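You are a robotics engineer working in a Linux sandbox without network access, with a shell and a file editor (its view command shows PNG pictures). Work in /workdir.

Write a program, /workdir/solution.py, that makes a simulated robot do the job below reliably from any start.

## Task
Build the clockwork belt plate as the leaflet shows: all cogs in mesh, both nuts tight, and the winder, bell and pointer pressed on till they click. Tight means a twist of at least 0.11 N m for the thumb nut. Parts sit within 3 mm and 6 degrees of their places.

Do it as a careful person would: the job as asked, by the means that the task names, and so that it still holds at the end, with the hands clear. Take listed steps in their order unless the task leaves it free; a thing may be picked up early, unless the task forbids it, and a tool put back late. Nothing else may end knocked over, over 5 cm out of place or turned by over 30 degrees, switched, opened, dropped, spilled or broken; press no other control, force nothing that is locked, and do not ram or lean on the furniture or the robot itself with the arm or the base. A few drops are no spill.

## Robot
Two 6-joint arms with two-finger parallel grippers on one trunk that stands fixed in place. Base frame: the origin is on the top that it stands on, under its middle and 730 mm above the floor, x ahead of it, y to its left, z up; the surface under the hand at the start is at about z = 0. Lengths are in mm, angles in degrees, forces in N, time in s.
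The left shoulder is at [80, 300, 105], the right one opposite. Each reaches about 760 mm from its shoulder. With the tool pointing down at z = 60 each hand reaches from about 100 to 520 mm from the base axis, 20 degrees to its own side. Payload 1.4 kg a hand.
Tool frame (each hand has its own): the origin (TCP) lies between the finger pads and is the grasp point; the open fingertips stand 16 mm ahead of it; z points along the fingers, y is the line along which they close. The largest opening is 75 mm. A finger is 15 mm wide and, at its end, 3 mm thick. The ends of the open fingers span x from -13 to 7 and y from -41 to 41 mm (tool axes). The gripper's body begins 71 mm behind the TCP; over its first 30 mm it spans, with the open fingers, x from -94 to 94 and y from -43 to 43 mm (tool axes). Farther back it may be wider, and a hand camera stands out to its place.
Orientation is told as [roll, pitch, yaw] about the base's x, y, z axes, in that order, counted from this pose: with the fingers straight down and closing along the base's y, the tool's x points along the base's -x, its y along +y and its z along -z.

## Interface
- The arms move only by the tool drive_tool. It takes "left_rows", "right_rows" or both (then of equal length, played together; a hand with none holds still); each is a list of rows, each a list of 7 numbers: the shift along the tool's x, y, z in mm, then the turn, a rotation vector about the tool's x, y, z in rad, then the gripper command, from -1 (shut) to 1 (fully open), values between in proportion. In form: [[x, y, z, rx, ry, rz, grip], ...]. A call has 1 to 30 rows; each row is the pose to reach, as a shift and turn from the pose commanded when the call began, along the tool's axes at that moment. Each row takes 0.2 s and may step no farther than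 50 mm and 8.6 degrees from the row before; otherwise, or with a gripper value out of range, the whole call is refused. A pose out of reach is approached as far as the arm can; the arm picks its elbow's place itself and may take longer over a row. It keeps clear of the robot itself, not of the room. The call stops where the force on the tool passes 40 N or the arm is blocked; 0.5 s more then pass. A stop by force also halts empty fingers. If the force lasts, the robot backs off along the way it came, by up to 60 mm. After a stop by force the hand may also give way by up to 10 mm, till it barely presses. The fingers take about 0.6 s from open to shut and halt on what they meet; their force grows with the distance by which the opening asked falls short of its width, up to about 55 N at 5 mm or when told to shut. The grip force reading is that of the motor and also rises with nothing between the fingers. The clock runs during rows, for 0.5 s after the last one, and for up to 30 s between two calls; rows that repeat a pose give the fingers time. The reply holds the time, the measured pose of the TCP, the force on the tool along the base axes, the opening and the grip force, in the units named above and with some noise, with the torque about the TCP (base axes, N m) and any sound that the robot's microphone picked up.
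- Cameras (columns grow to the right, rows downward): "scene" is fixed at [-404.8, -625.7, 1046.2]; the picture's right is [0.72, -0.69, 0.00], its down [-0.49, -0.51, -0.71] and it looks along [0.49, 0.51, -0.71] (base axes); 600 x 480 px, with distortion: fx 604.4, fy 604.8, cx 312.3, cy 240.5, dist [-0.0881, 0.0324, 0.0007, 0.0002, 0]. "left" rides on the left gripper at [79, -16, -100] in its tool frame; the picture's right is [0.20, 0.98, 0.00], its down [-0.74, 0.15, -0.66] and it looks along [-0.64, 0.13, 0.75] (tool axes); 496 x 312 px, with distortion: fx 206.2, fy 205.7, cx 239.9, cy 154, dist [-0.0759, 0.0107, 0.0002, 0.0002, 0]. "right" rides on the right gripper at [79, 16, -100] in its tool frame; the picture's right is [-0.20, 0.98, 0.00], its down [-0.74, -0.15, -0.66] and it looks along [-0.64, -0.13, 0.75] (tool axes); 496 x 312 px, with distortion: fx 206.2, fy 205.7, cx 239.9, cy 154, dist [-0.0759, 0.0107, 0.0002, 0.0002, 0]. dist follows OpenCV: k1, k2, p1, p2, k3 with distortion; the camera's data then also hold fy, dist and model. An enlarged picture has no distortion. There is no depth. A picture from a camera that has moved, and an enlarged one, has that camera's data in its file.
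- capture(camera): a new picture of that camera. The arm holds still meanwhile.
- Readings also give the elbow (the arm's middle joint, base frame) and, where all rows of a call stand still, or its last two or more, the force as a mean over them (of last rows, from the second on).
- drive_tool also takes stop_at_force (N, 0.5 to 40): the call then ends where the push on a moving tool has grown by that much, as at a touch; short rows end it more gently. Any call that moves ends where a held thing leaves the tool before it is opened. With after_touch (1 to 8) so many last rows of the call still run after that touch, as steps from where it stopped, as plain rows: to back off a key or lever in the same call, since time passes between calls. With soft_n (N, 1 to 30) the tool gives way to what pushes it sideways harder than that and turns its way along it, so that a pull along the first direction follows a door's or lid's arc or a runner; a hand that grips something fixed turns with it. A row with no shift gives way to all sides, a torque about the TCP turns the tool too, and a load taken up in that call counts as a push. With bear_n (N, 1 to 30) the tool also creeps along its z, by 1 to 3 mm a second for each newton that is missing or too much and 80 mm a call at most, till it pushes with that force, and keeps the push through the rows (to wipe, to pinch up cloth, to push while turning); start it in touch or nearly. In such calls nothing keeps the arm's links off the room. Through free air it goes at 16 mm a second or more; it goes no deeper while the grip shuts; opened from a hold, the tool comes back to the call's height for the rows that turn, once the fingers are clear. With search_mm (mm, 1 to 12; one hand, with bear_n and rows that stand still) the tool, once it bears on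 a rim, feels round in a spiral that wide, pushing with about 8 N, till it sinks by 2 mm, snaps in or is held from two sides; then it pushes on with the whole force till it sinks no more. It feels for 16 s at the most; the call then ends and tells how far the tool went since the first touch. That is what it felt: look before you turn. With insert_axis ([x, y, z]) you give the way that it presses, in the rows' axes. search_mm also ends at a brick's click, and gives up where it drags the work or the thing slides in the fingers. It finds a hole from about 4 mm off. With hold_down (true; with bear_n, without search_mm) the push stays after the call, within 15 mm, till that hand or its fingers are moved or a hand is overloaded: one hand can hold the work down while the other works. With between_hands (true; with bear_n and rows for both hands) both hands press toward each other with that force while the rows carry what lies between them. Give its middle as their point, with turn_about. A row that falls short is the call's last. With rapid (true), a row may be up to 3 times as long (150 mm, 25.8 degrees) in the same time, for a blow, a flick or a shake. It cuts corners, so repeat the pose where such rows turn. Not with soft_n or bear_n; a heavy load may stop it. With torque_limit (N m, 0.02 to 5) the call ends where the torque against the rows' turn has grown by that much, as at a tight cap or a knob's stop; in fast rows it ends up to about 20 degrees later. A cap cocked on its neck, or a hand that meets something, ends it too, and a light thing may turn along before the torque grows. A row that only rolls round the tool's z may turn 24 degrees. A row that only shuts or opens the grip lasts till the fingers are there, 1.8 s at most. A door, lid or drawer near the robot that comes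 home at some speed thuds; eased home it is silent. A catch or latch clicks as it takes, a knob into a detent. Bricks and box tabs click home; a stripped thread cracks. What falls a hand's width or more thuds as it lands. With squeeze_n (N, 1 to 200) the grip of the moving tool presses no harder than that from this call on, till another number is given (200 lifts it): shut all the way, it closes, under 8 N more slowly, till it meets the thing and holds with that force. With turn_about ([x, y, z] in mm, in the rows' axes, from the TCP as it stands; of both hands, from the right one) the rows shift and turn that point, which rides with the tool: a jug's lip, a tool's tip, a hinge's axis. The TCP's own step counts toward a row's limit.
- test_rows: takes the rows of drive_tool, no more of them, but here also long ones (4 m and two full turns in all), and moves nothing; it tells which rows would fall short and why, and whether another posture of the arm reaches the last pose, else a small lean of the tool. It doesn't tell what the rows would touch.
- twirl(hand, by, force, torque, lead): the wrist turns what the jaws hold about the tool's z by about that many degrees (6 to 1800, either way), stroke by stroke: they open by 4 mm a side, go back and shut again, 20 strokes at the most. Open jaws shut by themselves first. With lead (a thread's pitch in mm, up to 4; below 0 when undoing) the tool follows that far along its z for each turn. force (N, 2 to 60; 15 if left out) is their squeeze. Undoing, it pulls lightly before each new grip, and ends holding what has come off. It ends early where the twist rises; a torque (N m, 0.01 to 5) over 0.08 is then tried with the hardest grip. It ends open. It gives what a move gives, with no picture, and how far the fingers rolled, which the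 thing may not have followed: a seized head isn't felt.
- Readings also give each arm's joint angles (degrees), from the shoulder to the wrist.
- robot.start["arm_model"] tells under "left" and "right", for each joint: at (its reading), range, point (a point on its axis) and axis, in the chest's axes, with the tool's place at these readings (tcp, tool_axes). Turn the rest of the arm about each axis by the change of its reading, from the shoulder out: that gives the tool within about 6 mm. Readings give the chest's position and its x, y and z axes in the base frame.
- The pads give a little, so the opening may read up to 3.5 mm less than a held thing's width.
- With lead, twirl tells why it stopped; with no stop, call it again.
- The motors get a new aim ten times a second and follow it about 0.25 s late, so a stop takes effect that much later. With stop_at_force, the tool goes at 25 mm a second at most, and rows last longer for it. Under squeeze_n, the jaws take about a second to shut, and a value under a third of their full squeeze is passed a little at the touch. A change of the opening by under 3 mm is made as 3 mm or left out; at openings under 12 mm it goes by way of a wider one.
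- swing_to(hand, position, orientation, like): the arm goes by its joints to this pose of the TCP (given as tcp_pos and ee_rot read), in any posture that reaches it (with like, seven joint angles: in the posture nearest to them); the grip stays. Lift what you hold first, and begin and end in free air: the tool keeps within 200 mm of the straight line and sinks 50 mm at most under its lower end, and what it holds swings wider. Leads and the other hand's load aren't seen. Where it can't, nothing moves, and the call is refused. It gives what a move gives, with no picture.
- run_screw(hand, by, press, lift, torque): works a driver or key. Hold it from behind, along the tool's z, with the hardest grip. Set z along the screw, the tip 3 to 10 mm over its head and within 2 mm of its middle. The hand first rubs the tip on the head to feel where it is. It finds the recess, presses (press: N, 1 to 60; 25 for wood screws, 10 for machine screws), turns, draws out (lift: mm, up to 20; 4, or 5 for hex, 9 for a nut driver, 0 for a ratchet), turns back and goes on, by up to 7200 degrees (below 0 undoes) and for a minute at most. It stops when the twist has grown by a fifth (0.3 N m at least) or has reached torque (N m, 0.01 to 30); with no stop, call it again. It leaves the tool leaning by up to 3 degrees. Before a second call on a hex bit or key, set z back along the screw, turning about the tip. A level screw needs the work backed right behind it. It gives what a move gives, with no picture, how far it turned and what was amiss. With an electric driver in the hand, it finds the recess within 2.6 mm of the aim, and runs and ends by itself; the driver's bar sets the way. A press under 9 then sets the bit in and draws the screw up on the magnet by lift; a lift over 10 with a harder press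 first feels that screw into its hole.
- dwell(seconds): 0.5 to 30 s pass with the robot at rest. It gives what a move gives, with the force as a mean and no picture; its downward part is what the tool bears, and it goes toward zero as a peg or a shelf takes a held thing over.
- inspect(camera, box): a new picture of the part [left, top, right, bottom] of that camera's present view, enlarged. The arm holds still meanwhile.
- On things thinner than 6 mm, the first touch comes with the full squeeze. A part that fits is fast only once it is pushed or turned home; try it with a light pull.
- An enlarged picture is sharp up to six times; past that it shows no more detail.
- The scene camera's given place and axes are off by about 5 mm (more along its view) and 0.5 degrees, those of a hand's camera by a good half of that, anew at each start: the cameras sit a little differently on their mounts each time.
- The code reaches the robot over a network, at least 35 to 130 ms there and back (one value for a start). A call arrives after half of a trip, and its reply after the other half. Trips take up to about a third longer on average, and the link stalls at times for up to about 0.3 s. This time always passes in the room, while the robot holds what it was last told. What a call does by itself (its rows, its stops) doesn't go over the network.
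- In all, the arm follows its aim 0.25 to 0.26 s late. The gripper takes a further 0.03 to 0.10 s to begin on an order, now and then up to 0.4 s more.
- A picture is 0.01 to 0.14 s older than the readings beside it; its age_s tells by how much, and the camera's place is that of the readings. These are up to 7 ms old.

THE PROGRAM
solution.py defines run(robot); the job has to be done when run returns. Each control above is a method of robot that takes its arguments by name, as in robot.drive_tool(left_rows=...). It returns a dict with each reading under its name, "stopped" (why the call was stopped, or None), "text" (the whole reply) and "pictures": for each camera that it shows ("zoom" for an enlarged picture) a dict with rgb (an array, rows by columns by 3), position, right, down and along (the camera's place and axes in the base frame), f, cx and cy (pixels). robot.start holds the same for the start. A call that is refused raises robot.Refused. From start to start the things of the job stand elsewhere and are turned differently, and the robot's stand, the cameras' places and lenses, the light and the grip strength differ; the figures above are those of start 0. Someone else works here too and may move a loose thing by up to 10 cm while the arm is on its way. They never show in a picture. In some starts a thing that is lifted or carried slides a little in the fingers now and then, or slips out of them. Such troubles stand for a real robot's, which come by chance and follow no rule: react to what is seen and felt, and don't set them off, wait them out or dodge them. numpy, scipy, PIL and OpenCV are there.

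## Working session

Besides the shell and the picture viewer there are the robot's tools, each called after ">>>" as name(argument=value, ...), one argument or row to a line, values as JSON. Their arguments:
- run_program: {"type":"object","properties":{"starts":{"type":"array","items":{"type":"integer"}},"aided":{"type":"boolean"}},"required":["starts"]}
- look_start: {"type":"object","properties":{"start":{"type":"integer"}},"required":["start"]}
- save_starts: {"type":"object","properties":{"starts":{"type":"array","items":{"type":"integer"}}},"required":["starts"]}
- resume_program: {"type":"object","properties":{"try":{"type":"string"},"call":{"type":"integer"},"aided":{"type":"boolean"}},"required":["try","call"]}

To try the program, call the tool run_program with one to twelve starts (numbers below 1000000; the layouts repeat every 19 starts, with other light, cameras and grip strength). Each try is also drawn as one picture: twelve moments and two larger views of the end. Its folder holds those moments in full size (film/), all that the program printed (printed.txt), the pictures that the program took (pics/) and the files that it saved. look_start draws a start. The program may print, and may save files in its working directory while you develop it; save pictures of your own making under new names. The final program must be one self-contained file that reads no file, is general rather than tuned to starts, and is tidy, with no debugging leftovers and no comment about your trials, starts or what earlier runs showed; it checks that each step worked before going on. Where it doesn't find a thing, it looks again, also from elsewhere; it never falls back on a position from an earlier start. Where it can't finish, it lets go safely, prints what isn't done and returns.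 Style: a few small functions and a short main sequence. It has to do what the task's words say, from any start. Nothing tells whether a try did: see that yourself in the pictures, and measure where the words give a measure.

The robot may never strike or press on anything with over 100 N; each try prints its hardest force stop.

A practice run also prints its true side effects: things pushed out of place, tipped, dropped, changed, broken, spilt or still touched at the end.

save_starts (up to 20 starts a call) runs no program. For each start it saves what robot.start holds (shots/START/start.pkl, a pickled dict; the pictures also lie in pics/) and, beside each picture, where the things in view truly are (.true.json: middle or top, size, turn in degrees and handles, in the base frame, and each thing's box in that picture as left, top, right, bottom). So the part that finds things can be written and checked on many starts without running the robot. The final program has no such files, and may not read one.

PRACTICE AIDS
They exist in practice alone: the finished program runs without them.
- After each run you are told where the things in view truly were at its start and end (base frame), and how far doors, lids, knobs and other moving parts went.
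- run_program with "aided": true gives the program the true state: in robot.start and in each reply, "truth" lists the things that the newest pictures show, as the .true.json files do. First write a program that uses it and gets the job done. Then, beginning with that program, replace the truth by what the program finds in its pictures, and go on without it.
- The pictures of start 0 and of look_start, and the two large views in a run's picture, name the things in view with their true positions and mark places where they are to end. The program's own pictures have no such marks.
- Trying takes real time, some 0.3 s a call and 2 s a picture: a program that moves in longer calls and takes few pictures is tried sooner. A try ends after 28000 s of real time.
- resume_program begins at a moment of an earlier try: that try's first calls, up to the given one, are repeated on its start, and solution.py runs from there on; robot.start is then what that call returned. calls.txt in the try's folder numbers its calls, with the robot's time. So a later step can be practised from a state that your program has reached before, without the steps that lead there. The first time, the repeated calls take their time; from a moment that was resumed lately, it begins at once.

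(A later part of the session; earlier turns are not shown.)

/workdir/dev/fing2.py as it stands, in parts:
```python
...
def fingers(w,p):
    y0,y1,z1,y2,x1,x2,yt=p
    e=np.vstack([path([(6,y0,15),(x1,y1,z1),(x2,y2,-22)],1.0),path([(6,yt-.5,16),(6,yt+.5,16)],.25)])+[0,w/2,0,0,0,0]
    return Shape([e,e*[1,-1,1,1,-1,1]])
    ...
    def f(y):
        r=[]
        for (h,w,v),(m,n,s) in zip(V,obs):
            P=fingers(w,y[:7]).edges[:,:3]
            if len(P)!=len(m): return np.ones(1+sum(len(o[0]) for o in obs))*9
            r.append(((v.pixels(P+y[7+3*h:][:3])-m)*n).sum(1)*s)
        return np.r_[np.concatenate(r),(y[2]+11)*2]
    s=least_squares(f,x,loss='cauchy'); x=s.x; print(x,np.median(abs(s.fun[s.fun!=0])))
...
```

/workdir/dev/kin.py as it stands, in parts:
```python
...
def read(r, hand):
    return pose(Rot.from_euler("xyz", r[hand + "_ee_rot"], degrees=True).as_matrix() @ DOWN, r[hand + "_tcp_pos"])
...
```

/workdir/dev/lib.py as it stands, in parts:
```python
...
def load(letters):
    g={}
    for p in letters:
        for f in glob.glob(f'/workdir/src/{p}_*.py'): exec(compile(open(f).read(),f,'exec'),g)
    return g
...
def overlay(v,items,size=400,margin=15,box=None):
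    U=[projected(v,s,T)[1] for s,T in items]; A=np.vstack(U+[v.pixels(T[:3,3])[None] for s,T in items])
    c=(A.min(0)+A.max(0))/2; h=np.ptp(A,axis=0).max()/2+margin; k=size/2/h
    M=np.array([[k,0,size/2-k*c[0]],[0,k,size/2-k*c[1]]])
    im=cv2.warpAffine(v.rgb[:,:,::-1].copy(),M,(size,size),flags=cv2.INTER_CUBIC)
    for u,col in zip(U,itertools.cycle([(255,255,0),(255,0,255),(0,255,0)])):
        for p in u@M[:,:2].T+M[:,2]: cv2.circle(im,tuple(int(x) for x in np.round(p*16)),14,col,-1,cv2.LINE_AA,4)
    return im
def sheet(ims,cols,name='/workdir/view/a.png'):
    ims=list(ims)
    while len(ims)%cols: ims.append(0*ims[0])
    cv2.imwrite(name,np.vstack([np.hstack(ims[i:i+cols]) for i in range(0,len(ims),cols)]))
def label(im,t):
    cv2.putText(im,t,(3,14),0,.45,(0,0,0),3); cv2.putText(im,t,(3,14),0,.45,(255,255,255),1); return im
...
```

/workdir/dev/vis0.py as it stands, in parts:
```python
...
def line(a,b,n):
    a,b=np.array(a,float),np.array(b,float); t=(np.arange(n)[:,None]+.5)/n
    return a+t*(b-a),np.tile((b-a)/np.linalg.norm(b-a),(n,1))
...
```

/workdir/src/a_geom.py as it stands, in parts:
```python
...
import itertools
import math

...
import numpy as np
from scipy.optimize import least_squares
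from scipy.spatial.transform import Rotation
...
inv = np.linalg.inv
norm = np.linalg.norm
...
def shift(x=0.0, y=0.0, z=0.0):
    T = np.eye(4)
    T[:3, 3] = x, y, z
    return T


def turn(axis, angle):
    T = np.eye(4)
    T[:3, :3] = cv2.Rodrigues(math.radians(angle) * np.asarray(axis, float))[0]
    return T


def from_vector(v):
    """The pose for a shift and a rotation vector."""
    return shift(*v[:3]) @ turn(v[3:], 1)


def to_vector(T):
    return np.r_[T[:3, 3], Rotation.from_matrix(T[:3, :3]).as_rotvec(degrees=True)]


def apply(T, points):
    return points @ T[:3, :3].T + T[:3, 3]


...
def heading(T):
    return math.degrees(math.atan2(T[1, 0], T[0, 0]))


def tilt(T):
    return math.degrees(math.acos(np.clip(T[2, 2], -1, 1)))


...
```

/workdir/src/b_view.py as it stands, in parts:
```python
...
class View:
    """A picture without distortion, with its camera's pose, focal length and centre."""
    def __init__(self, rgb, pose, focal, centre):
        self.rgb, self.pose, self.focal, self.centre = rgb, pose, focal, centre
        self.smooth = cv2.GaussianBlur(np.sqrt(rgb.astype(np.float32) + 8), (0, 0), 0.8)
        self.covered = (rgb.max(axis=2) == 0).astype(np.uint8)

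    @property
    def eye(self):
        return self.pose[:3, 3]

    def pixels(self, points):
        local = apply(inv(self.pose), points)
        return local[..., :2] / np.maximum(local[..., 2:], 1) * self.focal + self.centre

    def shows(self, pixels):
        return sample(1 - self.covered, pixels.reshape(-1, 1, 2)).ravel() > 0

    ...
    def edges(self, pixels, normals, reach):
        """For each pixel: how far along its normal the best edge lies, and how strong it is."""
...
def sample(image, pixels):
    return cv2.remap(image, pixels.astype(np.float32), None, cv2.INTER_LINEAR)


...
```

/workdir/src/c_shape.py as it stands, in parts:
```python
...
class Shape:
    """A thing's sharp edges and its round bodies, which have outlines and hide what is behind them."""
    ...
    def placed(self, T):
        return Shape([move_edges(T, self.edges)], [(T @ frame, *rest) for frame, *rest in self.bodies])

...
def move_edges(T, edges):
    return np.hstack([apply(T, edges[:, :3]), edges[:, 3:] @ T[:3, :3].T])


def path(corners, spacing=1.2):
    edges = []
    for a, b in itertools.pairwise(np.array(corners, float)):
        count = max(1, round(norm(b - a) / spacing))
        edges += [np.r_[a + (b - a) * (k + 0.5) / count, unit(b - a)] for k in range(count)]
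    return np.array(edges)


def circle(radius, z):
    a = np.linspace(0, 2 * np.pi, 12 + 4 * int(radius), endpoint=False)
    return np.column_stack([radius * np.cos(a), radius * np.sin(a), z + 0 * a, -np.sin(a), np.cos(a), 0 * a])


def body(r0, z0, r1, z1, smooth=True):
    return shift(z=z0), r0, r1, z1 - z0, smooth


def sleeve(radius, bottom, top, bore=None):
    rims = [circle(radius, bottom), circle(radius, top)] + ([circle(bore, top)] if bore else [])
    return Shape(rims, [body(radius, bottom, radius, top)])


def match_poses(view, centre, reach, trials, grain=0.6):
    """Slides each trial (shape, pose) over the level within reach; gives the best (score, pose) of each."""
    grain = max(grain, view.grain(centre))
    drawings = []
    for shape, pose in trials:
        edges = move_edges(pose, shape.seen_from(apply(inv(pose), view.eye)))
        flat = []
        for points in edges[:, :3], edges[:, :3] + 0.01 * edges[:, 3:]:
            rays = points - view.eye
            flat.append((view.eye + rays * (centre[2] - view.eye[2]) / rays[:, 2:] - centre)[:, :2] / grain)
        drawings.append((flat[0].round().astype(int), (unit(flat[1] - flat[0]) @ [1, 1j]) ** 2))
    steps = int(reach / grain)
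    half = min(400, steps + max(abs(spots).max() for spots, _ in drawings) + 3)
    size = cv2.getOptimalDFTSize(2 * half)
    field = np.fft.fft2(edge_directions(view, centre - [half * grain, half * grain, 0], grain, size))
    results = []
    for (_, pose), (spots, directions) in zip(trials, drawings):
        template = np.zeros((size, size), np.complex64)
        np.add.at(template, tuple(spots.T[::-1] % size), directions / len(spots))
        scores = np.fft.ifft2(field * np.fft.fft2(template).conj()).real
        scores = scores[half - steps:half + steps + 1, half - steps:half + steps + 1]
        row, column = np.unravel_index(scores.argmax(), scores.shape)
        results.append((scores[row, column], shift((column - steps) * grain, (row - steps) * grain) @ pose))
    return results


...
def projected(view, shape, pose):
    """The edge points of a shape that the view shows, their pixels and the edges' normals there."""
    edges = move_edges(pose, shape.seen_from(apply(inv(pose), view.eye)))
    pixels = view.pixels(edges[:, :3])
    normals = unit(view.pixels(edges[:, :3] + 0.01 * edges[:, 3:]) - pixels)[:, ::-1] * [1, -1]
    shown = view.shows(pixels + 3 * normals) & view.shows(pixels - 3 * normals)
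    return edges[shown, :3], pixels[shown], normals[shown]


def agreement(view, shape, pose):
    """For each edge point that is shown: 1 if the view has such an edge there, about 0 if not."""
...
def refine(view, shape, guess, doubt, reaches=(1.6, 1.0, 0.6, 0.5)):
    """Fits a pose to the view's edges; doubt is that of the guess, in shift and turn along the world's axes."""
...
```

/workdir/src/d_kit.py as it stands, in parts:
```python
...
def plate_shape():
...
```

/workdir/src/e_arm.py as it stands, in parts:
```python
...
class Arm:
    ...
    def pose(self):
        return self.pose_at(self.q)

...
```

View /workdir/view/b.png

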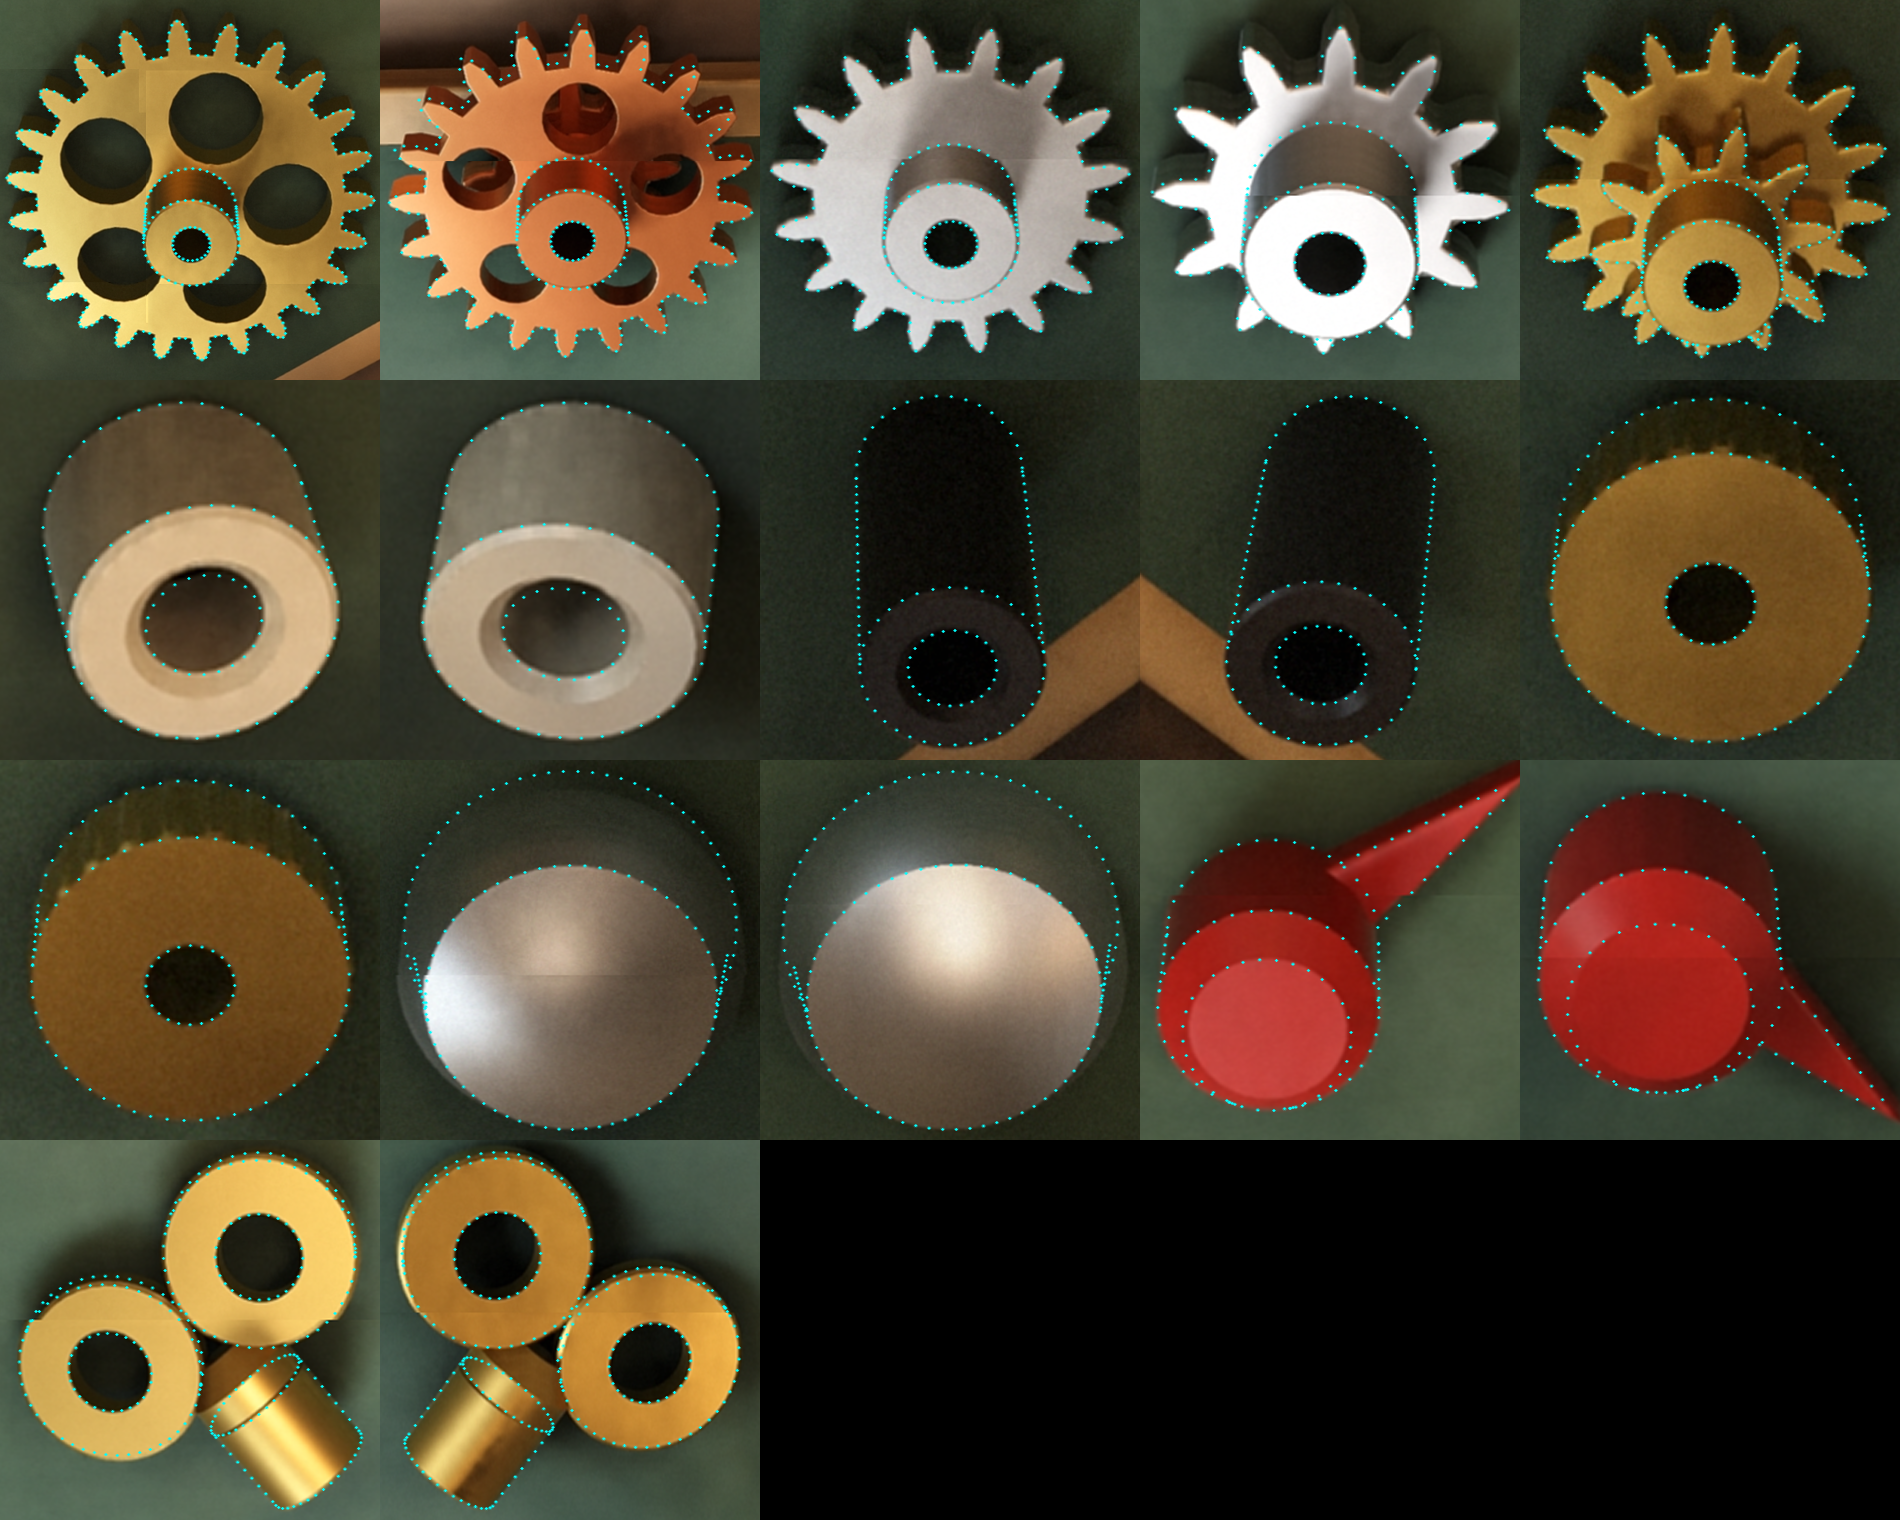

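```bash
cd /workdir/dev && sed -i 's/path(\[(6,yt-.5,16),(6,yt+.5,16)\],.25)/path([(6,.9,15.7),(6,1.5,16),(6,2.1,16),(6,2.7,15.6)],.3)/; s/(y\[2\]+11)\*2\]/(y[2]+11)*2+y[6]-1.8]/; s/^x=np.r_.*/x=np.r_[3,7.5,-11,12,6,6,1.8,0,0,-.3,0,0,2.]/' fing2.py && python3 - <<'E'
import re
s=open('fing2.py').read()
s=s.replace("e=np.vstack([path([(6,y0,15),(x1,y1,z1),(x2,y2,-22)],1.0),","e=np.vstack([path([(6,y0,15),(x1,y1,z1)],norm([6-x1,y1-y0,15-z1])/20),path([(x1,y1,z1),(x2,y2,-22)],norm([x2-x1,y2-y1,22+z1])/8),")
s=s.replace("(y[2]+11)*2+y[6]-1.8]","y[6]-1.8]")
open('fing2.py','w').write(s)
E
python3 fing2.py
cat > misc.py <<'E'
from dims import *
d=pickle.load(open('../runs/009_start0/log.pkl','rb')); v=View(cv2.imread('../runs/009_start0/mosaic.png')[:,:,::-1].copy(),d['pose'],d['focal'],d['centre'])
sh=plate_shape(); s,T=match_poses(v,np.array([317,50,30.]),25,[(sh,shift(317,50))],1.)[0]; T=refine(v,sh,T,[5,5,.01,.5,.5,2]); print(s,to_vector(T),agreement(v,sh,T).mean())
v.pose=inv(T)@v.pose
ims=[]
for z,x0,y0 in((24,100,-100),(19,100,-100),(9,40,-370),(0,160,-300)):
    k=.25 if z else 1
    xx,yy=np.meshgrid(x0+k*np.arange(300),y0+k*np.arange(860)); im=sample(v.rgb,v.pixels(np.dstack([xx,yy,0*xx+z])))[:,:,::-1].copy()
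    for i in range(0,860,40): cv2.line(im,(0,i),(8,i),(0,255,255)); cv2.putText(im,str(int(y0+k*i)),(10,i+4),0,.35,(0,255,255))
    for i in range(0,300,40): cv2.line(im,(i,0),(i,860),(0,255,255)); cv2.putText(im,str(int(x0+k*i)),(i+2,850),0,.35,(0,255,255))
    ims.append(im)
sheet(ims,4)
# leaflet slope: side edge in start 7
d=pickle.load(open('../runs/009_start7/log.pkl','rb')); v=View(cv2.imread('../runs/009_start7/mosaic.png')[:,:,::-1].copy(),d['pose'],d['focal'],d['centre'])
def ray(u): return v.pose[:3,:3]@np.r_[(np.array(u)*1897/700-v.centre)/v.focal,1]
r=ray([1110-882,283]); p=v.eye-r*v.eye[2]/r[2]; print(p)
r=ray([1383-882,101]); print(v.eye-r*v.eye[2]/r[2])
r=ray([921-882,20]); print(v.eye+r*(p[1]-v.eye[1])/r[1])
E
python3 misc.py
```

```text
[  3.     7.6  -11.08  11.94   6.04   6.25   1.8    0.94  -0.67  -1.69   0.92   0.19   0.21] 1.1209759432398336
[  2.91   7.56 -11.24  12.01   6.07   6.05   1.8    1.54  -0.89  -2.59   1.09   0.23   0.06] 0.8555327508938442
[  2.91   7.58 -11.24  12.07   6.02   6.     1.8    1.51  -0.89  -2.48   1.13   0.23   0.  ] 0.7508923427735588
[  2.95   7.62 -11.19  12.02   5.98   6.07   1.8    1.46  -0.91  -2.38   1.08   0.2    0.09] 0.4944396882842428
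[  2.97   7.63 -11.23  11.97   6.     6.12   1.8    1.41  -0.91  -2.27   1.03   0.19   0.17] 0.46873263467811427
[  2.97   7.64 -11.24  11.99   5.99   6.11   1.8    1.41  -0.91  -2.28   1.04   0.19   0.16] 0.4347685585965996
[-0.31 -0.13  0.2 ] [ 2.24 -0.06 -3.34]
0.43072945 [326.25  61.21   0.     0.73  -0.41   0.08] 0.6768598
[501.38 367.61   0.  ]
[493.02 -33.04   0.  ]
[671.05 367.61 214.13]
```

View /workdir/view/a.png

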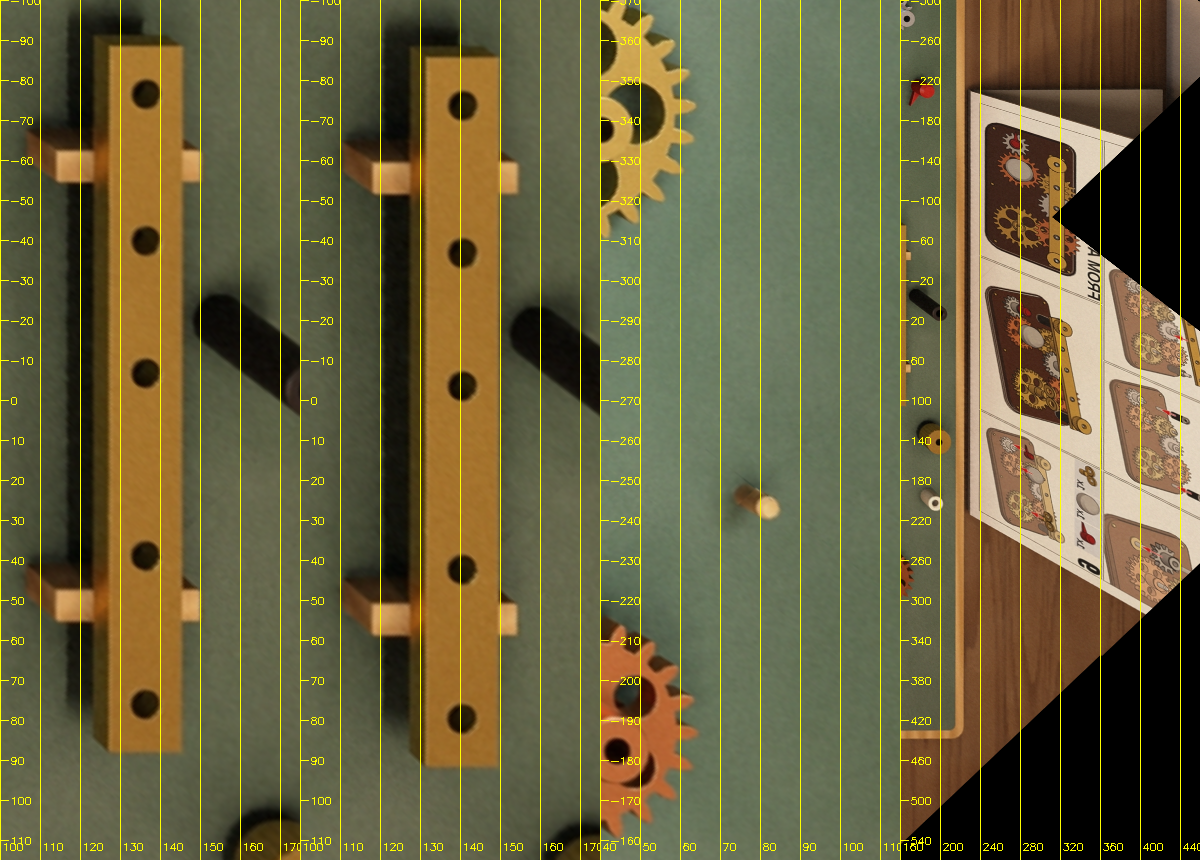

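```bash
cd /workdir && cat > src/d_kit.py <<'E'
# ---------------------------------------------------------------- the kit

# Places on the plate are told from its middle, with x away from the robot and z from the table.
BOARD_TOP, PLATE_TOP, WASHER_TOP, BAR_TOP = 9.0, 19.5, 19.8, 52.5
BOARD_MIDDLE, BOARD_HALF = np.array([52.0, 0.5]), np.array([165.0, 430.0])
FIXTURES = [(75, -247, 5, 19)] + [(137 + x, y, 6, 19) for x in (-13, 13) for y in (-56, 56)]  # x, y, radius, top
PINS = {"left post": (31, 86.5, 63.0), "right post": (31, -65.5, 63.0),
        "back left": (31, 49.5, 52.9), "back middle": (31, 4, 52.9), "back right": (31, -29, 52.9),
        "front left": (-14.26, 54.21, 48.0), "front middle": (-13.82, -36.95, 48.0),
        "front right": (-18.05, -77.21, 48.0)}
BAR_MIDDLE = 10.5


@dataclass(eq=False)
class Part:
    name: str
    kind: str
    shape: Shape
    radius: float
    height: float
    width: float  # between the pads
    grip_height: float  # of the fingertips over its foot
    pin: str
    seat: float  # height of its foot once it is fitted
    period: float = 0  # the turn after which it looks alike; 0 if it is round
    yaw_step: float = 360
    pose: np.ndarray = None
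    fitted: bool = False


def plate_shape():
    shape = Shape()
    for name, (x, y, top) in PINS.items():
        pin = Shape([circle(1.82, top), circle(2.98, top - 1.37)], [body(2.98, WASHER_TOP, 2.98, top - 1.37)])
        if "post" not in name:
            pin += Shape([circle(8.04, WASHER_TOP)])
        shape += pin.placed(shift(x, y))
    for x, y in (-43.0, 92.48), (-46.96, 0.39), (-44.99, -91.58), (43.05, -93.52):
        shape += Shape([circle(2.02, 19.7)]).placed(shift(x, y))
    return shape


def wheel(teeth, top):
    pitch = 1.25 * teeth
    root = pitch - 3.05
    flank = np.array([(root + 0.3, 1.38 + 0.017 * teeth, top), (pitch - 0.3, 1.2 + 0.017 * teeth, top),
                      (pitch + 2.15, 0.5, top)])
    gap = move_edges(turn(Z, 180 / teeth), path([(root, -1.2, top), (root, 1.2, top)]))
    tooth = np.vstack([path(flank, 1.6), path(flank * [1, -1, 1], 1.6), path([flank[2], flank[2] * [1, -1, 1]]), gap])
    return Shape([move_edges(turn(Z, 360 * k / teeth), tooth) for k in range(teeth)],
                 [body(root, top - 6, root, top, smooth=False)])


def cog(name, wheels, height, pin, seat=WASHER_TOP):
    """A cog from its wheels that show from above, each as (teeth, top), the largest first."""
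    teeth, deck = wheels[0][0], wheels[-1][1]
    shape = sum((wheel(*w) for w in wheels), sleeve(8, deck, height - 0.15, 3.12))
    return Part(name, "cog", shape, 1.25 * teeth + 2.2, height, 16, deck + 1.5, pin, seat, 360 / teeth, 90 / teeth)


def spacer(name, kind, height, grip_height, pin, seat):
    shape = sleeve(7, 0.4, height - 0.4) + Shape([circle(3.15, height - 1)])
    return Part(name, kind, shape, 7, height, 14, grip_height, pin, seat)


def bridge_bar():
    shape = Shape([path([(9, 88, 5), (9, -88, 5), (-9, -88, 5), (-9, 88, 5), (9, 88, 5)], 2.5)])
    for x, y, _ in PINS.values():
        if x > 0:
            shape += Shape([circle(3.6, 5)]).placed(shift(y=y - BAR_MIDDLE))
    for y in range(-80, 81, 10):
        shape += Shape([], [body(8.9, 0, 8.9, 5, smooth=False)]).placed(shift(y=y))
    return Part("bridge bar", "bar", shape, 88, 5, 18, -2.5, "left post", BAR_TOP - 5, 360, 1.5)


def thumb_nut(pin):
    return Part("thumb nut", "nut", sleeve(11.7, 3.7, 13, 3.25), 12, 13, 23.5, 3.5, pin, BAR_TOP)


def pointer():
    tail = [path([(7, 2.55 * s, 2.3), (19.5, 0.3 * s, 2.3)]) for s in (1, -1)]
    shape = sleeve(7, 0, 10.2) + Shape([circle(5.1, 13), *tail], [body(7, 10.2, 5.1, 13)])
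    return Part("red pointer", "pointer", shape, 21, 13, 14, 3.5, "front right", 38.0, 360, 12)


def bell():
    shape = Shape([circle(16.9, 0), circle(14, 14)], [body(16.9, 0, 16.9, 9), body(16.9, 9, 14, 14, smooth=False)])
    return Part("silver bell", "bell", shape, 17, 18, 34, 1.5, "front middle", 38.0)


def winder():
    wing = sleeve(9.7, -2, 2, 4.42) + Shape([circle(4.42, -2)])
    shape = sum((wing.placed(shift(0, y, 22.8) @ turn(Y, 90)) for y in (-10.05, 10.05)), sleeve(6, 0, 10.9))
    return Part("butterfly winder", "winder", shape, 33, 33, 39.5, 19.0, "front left", 38.0, 360, 7)


def leaflet():
    """The parts, in the order of the leaflet's steps."""
    return [spacer("cream collar", "collar", 10, 2, "back middle", WASHER_TOP),
            cog("large gold cog", [(24, 6)], 18, "front left"),
            cog("copper double cog", [(20, 16)], 26, "back left"),
            cog("gold double cog", [(16, 6), (10, 16)], 26, "back right"),
            cog("middle silver cog", [(16, 6)], 16, "back middle", WASHER_TOP + 10),
            cog("single copper cog", [(20, 6)], 18, "front middle"),
            cog("small silver cog", [(12, 6)], 18, "front right"),
            spacer("black pillar", "pillar", 28, 19, "left post", PLATE_TOP),
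            spacer("black pillar", "pillar", 28, 19, "right post", PLATE_TOP),
            bridge_bar(), thumb_nut("left post"), thumb_nut("right post"), pointer(), bell(), winder()]
E
sed -i 's/^import math$/import math\nimport time\nfrom dataclasses import dataclass/' src/a_geom.py
cat > src/f_find.py <<'E'
# ---------------------------------------------------------------- finding things

SURE = 0.5  # the share of its edges that a thing has to show
ON_ITS_SIDE = shift(-14, 0, 8.4) @ turn(Y, 102)  # how the winder lies


def ground(plate, points):
    """The height of the table, the board, the plate or the leaflet under each point."""
    local = apply(inv(plate), points)[..., :2]
    height = np.where((abs(local - BOARD_MIDDLE) < BOARD_HALF).all(axis=-1), BOARD_TOP, 0)
    height = np.where((abs(local) < [56, 105]).all(axis=-1), PLATE_TOP, height)
    return np.maximum(height, np.where(abs(local[..., 1]) < 215, (local[..., 0] - 226) / 0.79, 0))


def grid(low, high, pitch):
    """The middles of cells no wider than pitch that fill a rectangle."""
    counts = np.ceil((np.array(high) - low) / pitch).astype(int)
    return [np.r_[low + (np.array(cell) + 0.5) * (np.array(high) - low) / counts, 0] for cell in np.ndindex(*counts)]


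def corners(low, high):
    return np.array(list(itertools.product(*zip(low, high))), float)


def find_plate(view, shape, guesses, reach, doubt):
    """The plate's pose and its share of edges seen; guesses holds a list of poses for each place to try."""
    found = [match for poses in guesses
             for match in match_poses(view, apply(poses[0], 30 * Z), reach, shape, poses, grain=1.0)]
    pose = refine(view, shape, max(found, key=lambda match: match[0])[1], doubt, (4, 2.5, 1.5, 1, 0.7, 0.6))
    return pose, agreement(view, shape, pose).mean()


def resting_poses(part, plate, spot, reach):
    """The ways a part may rest near a spot: flat, or across the board's edge."""
    offset = apply(inv(plate), spot)[:2] - BOARD_MIDDLE
    rests = [shift(z=19.0 if part.kind == "bar" else min(BOARD_TOP, ground(plate, spot)))]
    for axis in 0, 1:
        if part.kind != "bar" and abs(abs(offset[axis]) - BOARD_HALF[axis]) < reach + 10:
            hinge = np.cross(Z, plate[:3, axis]) * np.sign(offset[axis])
            rests += [shift(z=5) @ turn(hinge, angle) for angle in ((-28, 28) if part.kind == "winder" else (12, 21))]
    yaws = np.arange(0, part.period or 1, part.yaw_step)
    if part.kind == "bar":
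        yaws = heading(plate) + np.arange(-6, 7, part.yaw_step)
    posture = ON_ITS_SIDE if part.kind == "winder" else np.eye(4)
    return [shift(*spot[:2]) @ rest @ turn(Z, yaw) @ posture for rest in rests for yaw in yaws]


def has_colour(view, part, pose):
    """Tells the three small round parts apart, which have the same outline from above."""
    if part.kind not in ("collar", "pillar", "pointer"):
        return True
    ring = view.pixels(apply(pose, circle(5.2, part.height)[:, :3]))
    red, green, blue = np.median(sample(view.rgb, ring[None])[0], axis=0) + 5
    if red > 1.6 * green and red > 1.6 * blue and red > 70:
        return part.kind == "pointer"
    return part.kind == ("collar" if green > 110 else "pillar") and blue > 0.55 * red


def best_fit(view, part, matches, doubt):
    """Refines the best matches and gives the pose that shows most of the part's edges, with that share."""
    best = None, 0.0
    for _, pose in sorted(matches, key=lambda match: -match[0])[:6]:
        if part.name == "gold double cog":  # its two wheels line up only twice in a turn
            pose = max((pose @ turn(Z, k * part.period) for k in range(8)),
                       key=lambda T: agreement(view, part.shape, refine(view, part.shape, T, doubt, (1.2,))).mean())
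        pose = refine(view, part.shape, pose, doubt)
        share = agreement(view, part.shape, pose).mean()
        if share > best[1] and has_colour(view, part, pose):
            best = pose, share
    return best


def find_part(view, part, plate, spots, reach, doubt):
    matches = []
    for spot in spots:
        poses = resting_poses(part, plate, spot, reach)
        middle = np.r_[spot[:2], poses[0][2, 3] + min(part.height / 2, 8)]
        if view.shows(view.pixels(middle + corners([-reach, -reach, 0], [reach, reach, 0]) * 0.7)).any():
            found = match_poses(view, middle, reach, part.shape, poses)
            for score, pose in sorted(found, key=lambda match: -match[0])[:3]:
                level = abs(tilt(pose) - tilt(poses[0])) < 1 and part.kind != "bar"
                drop = poses[0][2, 3] - pose[2, 3] if level else 0
                drop += min(BOARD_TOP, ground(plate, pose[:3, 3])) - min(BOARD_TOP, ground(plate, spot)) if level else 0
                ray = pose[:3, 3] - view.eye
                matches.append((score, shift(*ray * drop / ray[2]) @ pose))
    return best_fit(view, part, matches, doubt)


def cover(view, shape, pose):
    """Takes a thing that is known out of the search."""
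    outline = cv2.convexHull(view.pixels(apply(pose, shape.edges[:, :3])).astype(np.int32))
    cv2.fillConvexPoly(view.covered, outline, 1)
    cv2.polylines(view.covered, [outline], True, 1, 3)
E
python3 - <<'E'
s=open('/workdir/src/c_shape.py').read()
s=s.replace('''def match_poses(view, centre, reach, trials, grain=0.6):
    """Slides each trial (shape, pose) over the level within reach; gives the best (score, pose) of each."""''','''def match_poses(view, centre, reach, shape, poses, grain=0.6):
    """Slides the shape over the level of centre, within reach; gives the best (score, pose) for each pose."""''')
s=s.replace("for shape, pose in trials:","for pose in poses:").replace("for (_, pose), (spots, directions) in zip(trials, drawings):","for pose, (spots, directions) in zip(poses, drawings):")
s=s.replace("np.fft.","fft.")
s=s.replace("""    shown = view.shows(pixels + 3 * normals) & view.shows(pixels - 3 * normals)
""","""    shown = view.shows(pixels + 3 * normals) & view.shows(pixels - 3 * normals)
    for hides in view.screens:
        shown &= ~hides(edges[:, :3], view.eye)
""")
open('/workdir/src/c_shape.py','w').write(s)
s=open('/workdir/src/b_view.py').read()
s=s.replace("""astype(np.uint8)

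    @property""","""astype(np.uint8)
        self.screens = []  # functions that tell which points something in front hides

    @property""")
open('/workdir/src/b_view.py','w').write(s)
s=open('/workdir/src/a_geom.py').read()
s=s.replace("from scipy.optimize","from scipy import fft\nfrom scipy.optimize")
open('/workdir/src/a_geom.py','w').write(s)
E
cat > dev/t_find.py <<'E'
from lib import *
import lib
for run in sys.argv[1:]:
    d=pickle.load(open(f'../runs/{run}/log.pkl','rb')); v=View(cv2.imread(f'../runs/{run}/mosaic.png')[:,:,::-1].copy(),d['pose'],d['focal'],d['centre'])
    t=time.time(); sh=plate_shape()
    plate,share=find_plate(v,sh,[[shift(*s)@turn(Z,y) for y in(0,-6,-3,3,6)] for s in grid([220,-330],[400,330],95)],50,[10,10,.1,.3,.3,3])
    print(run,to_vector(plate),'%.2f %.1fs'%(share,time.time()-t)); cover(v,sh,plate)
    spots=[apply(plate,s) for s in grid([-290,-390],[235,390],90)]; ims=[]
    for p in sorted(leaflet(),key=lambda p:-len(p.shape.edges)):
        t=time.time(); T,share=find_part(v,p,plate,spots,48,[3,3,.5,3,3,10])
        if T is None: print(p.name,'none'); continue
        tr=[x for x in d['truth'] if x['name']==p.name]
        c=apply(T,np.array([0,0,p.height/2]))
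        e=min([c-x['centre'] for x in tr],key=norm) if tr else None
        print('%-18s %.2f'%(p.name,share),T[:3,3],'tilt %.0f'%tilt(T),e,'%.1fs'%(time.time()-t))
        ims.append(label(overlay(v,[(p.shape,T)],200),'%.2f'%share))
        if share>SURE: cover(v,p.shape,T)
    sheet(ims,8)
E
cd dev && python3 t_find.py 009_start0 009_start7
```

```text
009_start0 [326.19  61.16   0.02   0.67  -0.34   0.07] 0.67 1.1s
gold double cog    0.76 [352.9  228.03   9.04] tilt 1 [ 7.8  12.93  0.04] 2.0s
large gold cog     0.92 [ 350.4  -283.82    9.18] tilt 1 [4.25 8.05 0.18] 2.0s
butterfly winder   0.71 [ 240.7  -219.39   17.41] tilt 102 [3.79 8.37 0.04] 10.7s
copper double cog  0.85 [ 349.75 -134.64    9.16] tilt 1 [5.52 9.12 0.15] 2.3s
single copper cog  0.78 [463.16 330.03   9.11] tilt 1 [10.02 14.87  0.1 ] 2.2s
middle silver cog  0.82 [117.49 128.83   0.05] tilt 1 [ 5.47 11.74  0.05] 2.1s
bridge bar         0.96 [463.28  61.47  19.03] tilt 2 [ 8.21 11.42 -0.47] 6.3s
small silver cog   0.85 [ 467.65 -231.6     9.04] tilt 0 [5.61 8.38 0.04] 1.7s
silver bell        0.66 [259.6  335.58   9.21] tilt 1 [ 7.55 14.4   0.2 ] 1.3s
thumb nut          0.88 [ 106.76 -134.2    -0.06] tilt 1 [ 3.73  9.7  -0.56] 1.2s
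thumb nut          0.86 [511.4  191.73   5.12] tilt 1 [13.39 16.57 -4.38] 1.1s
red pointer        0.81 [ 495.26 -157.46    9.  ] tilt 1 [10.13  3.44 -0.5 ] 5.0s
cream collar       0.83 [508.42 252.36   9.03] tilt 2 [10.3  14.2   0.03] 0.9s
black pillar       0.93 [286.3  386.55   4.92] tilt 1 [11.1  19.38 -4.08] 1.2s
black pillar       0.92 [497.98  54.1    5.06] tilt 0 [11.95 14.   -3.94] 1.1s
009_start7 [270.35 214.33  -0.01   0.51   0.06   1.39] 0.49 1.2s
gold double cog    0.78 [294.83 376.63   8.78] tilt 1 [ 0.05 11.59 -0.22] 2.1s
large gold cog     0.79 [298.06  43.89   8.72] tilt 1 [ 3.11 18.82 -0.28] 2.3s
butterfly winder   0.78 [414.69 -84.37  17.19] tilt 101 [ 1.36 23.85  0.14] 12.8s
copper double cog  0.66 [270.8  556.35   8.75] tilt 1 None 2.0s
single copper cog  0.31 [318.58 -43.05   8.9 ] tilt 3 [  38.89 -586.34   -0.11] 1.9s
middle silver cog  0.82 [216.61 380.75   8.78] tilt 1 [ 1.75 10.61 -0.22] 1.8s
bridge bar         0.98 [403.92 216.77  18.95] tilt 2 [-1.02 16.72 -0.56] 6.0s
small silver cog   0.78 [319.25 -43.3    8.83] tilt 1 [ 3.22 21.63 -0.17] 1.7s
silver bell        0.76 [202.47 531.2    4.54] tilt 1 [ 3.59  5.14 -4.46] 1.4s
thumb nut          0.85 [450.42 406.24   4.98] tilt 3 [ 0.79 10.13 -4.53] 1.2s
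thumb nut          0.32 [452.7  292.4    4.98] tilt 14 [   4.28 -103.76   -4.72] 1.2s
red pointer        0.78 [453.23 288.46   8.84] tilt 1 [-7.81 11.34 -0.66] 5.2s
cream collar       0.90 [387.32 510.2    8.66] tilt 1 [-2.64 10.16 -0.34] 1.0s
black pillar       0.55 [351.67 -92.86   9.06] tilt 1 [-4.51 35.42  0.06] 1.5s
black pillar       0.44 [ 45.24 297.82  -0.08] tilt 3 [ -85.37 -159.37   -0.09] 1.6s
```

```bash
cd /workdir && python3 - <<'E'
s=open('src/f_find.py').read()
a=s.index('def find_plate'); b=s.index('def resting_poses')
s=s[:a]+'''def best_matches(matches, count):
    return [pose for _, pose in sorted(matches, key=lambda match: -match[0])[:count]]


def find_plate(view, shape, guesses, reach, yaws, doubt):
    """The plate's pose near one of the guesses, and the share of its edges that is seen."""
    matches = [match for guess in guesses for match in
               match_poses(view, apply(guess, 30 * Z), reach, shape, [guess @ turn(Z, yaw) for yaw in yaws], 0.8)]
    if reach > 15:
        return find_plate(view, shape, best_matches(matches, 2), 8, np.arange(-2, 2.1, 0.5), doubt)
    pose = refine(view, shape, best_matches(matches, 1)[0], doubt, (2.5, 2, 1.5, 1, 0.7, 0.6))
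    return pose, agreement(view, shape, pose).mean()


'''+s[b:]
a=s.index('def best_fit'); b=s.index('def cover')
s=s[:a]+'''def best_fit(view, part, poses, doubt):
    """Refines the poses and gives the one that shows most of the part's edges, with that share."""
    best = None, 0.0
    for pose in poses:
        if part.name == "gold double cog":  # its two wheels line up only twice in a turn
            pose = refine(view, part.shape, pose, doubt)
            pose = max((pose @ turn(Z, k * part.period) for k in range(8)),
                       key=lambda T: agreement(view, part.shape, T).mean())
        pose = refine(view, part.shape, pose, doubt)
        share = agreement(view, part.shape, pose).mean()
        if share > best[1] and has_colour(view, part, pose):
            best = pose, share
    return best


def grounded(view, part, plate, pose):
    """Slides a part along the line of sight till it rests on what is under it."""
    if part.kind == "bar":
        return pose
    posture = ON_ITS_SIDE if part.kind == "winder" else np.eye(4)
    for _ in range(2):
        base = pose @ inv(posture)
        height = min(BOARD_TOP, ground(plate, base[:3, 3])) if tilt(base) < 7 else BOARD_TOP / 2
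        ray = base[:3, 3] - view.eye
        pose = shift(*ray * (height - base[2, 3]) / ray[2]) @ pose
    return pose


def find_part(view, part, plate, spots, reach, doubt):
    """The pose of a loose part within reach of one of the spots, and the share of its edges that is seen."""
    matches = []
    for spot in spots:
        poses = resting_poses(part, plate, spot, reach)
        middle = np.r_[spot[:2], poses[0][2, 3] + min(part.height / 2, 8)]
        if view.shows(view.pixels(middle + corners([-reach, -reach, 0], [reach, reach, 0]) * 0.7)).any():
            found = match_poses(view, middle, reach, part.shape, poses)
            matches += sorted(found, key=lambda match: -match[0])[:1 if reach > 15 else 3]
    poses = best_matches(matches, 8)
    if reach > 15:
        return find_part(view, part, plate, [centre(part, pose) for pose in poses], 12, doubt)
    return best_fit(view, part, [grounded(view, part, plate, pose) for pose in poses], doubt)


def centre(part, pose):
    return apply(pose, Z * (part.height / 2 if part.kind == "winder" else 0))


'''+s[b:]
open('src/f_find.py','w').write(s)
s=open('dev/t_find.py').read()
s=s.replace("[[shift(*s)@turn(Z,y) for y in(0,-6,-3,3,6)] for s in grid([220,-330],[400,330],95)],50,","[shift(*s) for s in grid([220,-330],[400,330],95)],50,range(-8,9,2),")
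open('dev/t_find.py','w').write(s)
E
cd dev && python3 t_find.py 009_start0 009_start7 | cut -c1-60
```

```text
009_start0 [326.19  61.16   0.02   0.67  -0.34   0.07] 0.67 
gold double cog    0.76 [352.87 227.99   9.1 ] tilt 1 [ 7.76
large gold cog     0.92 [ 350.4  -283.82    9.18] tilt 1 [4.
butterfly winder   0.71 [ 240.72 -219.37   17.37] tilt 102 [
copper double cog  0.85 [ 349.73 -134.64    9.17] tilt 1 [5.
single copper cog  0.78 [463.17 330.05   9.09] tilt 1 [10.04
middle silver cog  0.82 [117.48 128.82   0.06] tilt 1 [ 5.47
bridge bar         0.96 [463.28  61.47  19.03] tilt 2 [ 8.2 
small silver cog   0.85 [ 467.62 -231.61    9.07] tilt 0 [5.
silver bell        0.66 [259.63 335.6    9.21] tilt 1 [ 7.56
thumb nut          0.88 [ 106.76 -134.2    -0.06] tilt 1 [ 3
thumb nut          0.86 [508.11 188.48   9.02] tilt 1 [10.01
red pointer        0.81 [ 495.25 -157.47    9.02] tilt 1 [10
cream collar       0.84 [508.43 252.37   9.03] tilt 2 [10.31
black pillar       0.93 [283.46 382.53   8.98] tilt 1 [ 8.32
black pillar       0.92 [494.71  51.61   8.94] tilt 1 [ 8.57
009_start7 [270.34 214.33  -0.01   0.5    0.06   1.4 ] 0.49 
gold double cog    0.79 [294.94 376.53   8.65] tilt 1 [ 0.17
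large gold cog     0.79 [298.06  43.89   8.72] tilt 1 [ 3.11
butterfly winder   0.78 [414.71 -84.39  17.17] tilt 101 [ 1.
copper double cog  0.66 [270.83 556.36   8.74] tilt 1 None 2
single copper cog  0.31 [318.59 -43.06   8.9 ] tilt 3 [  38.
middle silver cog  0.82 [216.61 380.75   8.78] tilt 1 [ 1.75
bridge bar         0.98 [403.92 216.77  18.95] tilt 2 [-1.02
small silver cog   0.78 [319.14 -43.33   8.84] tilt 0 [ 3.14
silver bell        0.72 [199.44 533.39   8.71] tilt 2 [ 0.66
thumb nut          0.82 [446.58 409.2    8.81] tilt 1 [-3.3 
thumb nut          0.26 [ 40.74 261.23  -0.04] tilt 3 [-148.
red pointer        0.78 [453.22 288.47   8.85] tilt 1 [-7.81
cream collar       0.90 [387.32 510.21   8.66] tilt 1 [-2.65
black pillar       0.44 [ 45.23 297.84  -0.08] tilt 3 [ -85.
black pillar       0.44 [ 45.23 297.84  -0.08] tilt 3 [ -85.
```

```bash
cd /workdir/dev && cat > t2.py <<'E'
from lib import *
run='009_start7'
d=pickle.load(open(f'../runs/{run}/log.pkl','rb')); v=View(cv2.imread(f'../runs/{run}/mosaic.png')[:,:,::-1].copy(),d['pose'],d['focal'],d['centre'])
sh=plate_shape(); plate=from_vector([270.34,214.33,0,.5,.06,1.4])
P2=refine(v,sh,plate,[10,10,10,2,2,3],(2.5,2,1.5,1,.7,.6)); print(to_vector(P2),agreement(v,sh,P2).mean())
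ims=[overlay(v,[(sh,P2)],450)]
p=leaflet()[7]
for c in([359,-104,9],[131,466,0]):
    s,T=match_poses(v,np.array(c)+[0,0,8.],12,p.shape,[shift(*c)])[0]; T=refine(v,p.shape,T,[3,3,.5,3,3,10]); 
    print(s,T[:3,3],agreement(v,p.shape,T).mean(),np.median(sample(v.rgb,v.pixels(apply(T,circle(5.2,28)[:,:3]))[None])[0],axis=0))
    ims.append(overlay(v,[(p.shape,T)],450))
sheet(ims,3)
E
python3 t2.py
```

```text
[280.37 201.86 -11.63   0.09   0.09   0.57] 0.76207095
0.8331651 [ 358.78 -104.87    8.85] 0.8355523 [216.5 221.5 222. ]
0.7849961 [133.   464.99  -0.25] 0.8219166 [151. 149. 151.]
```

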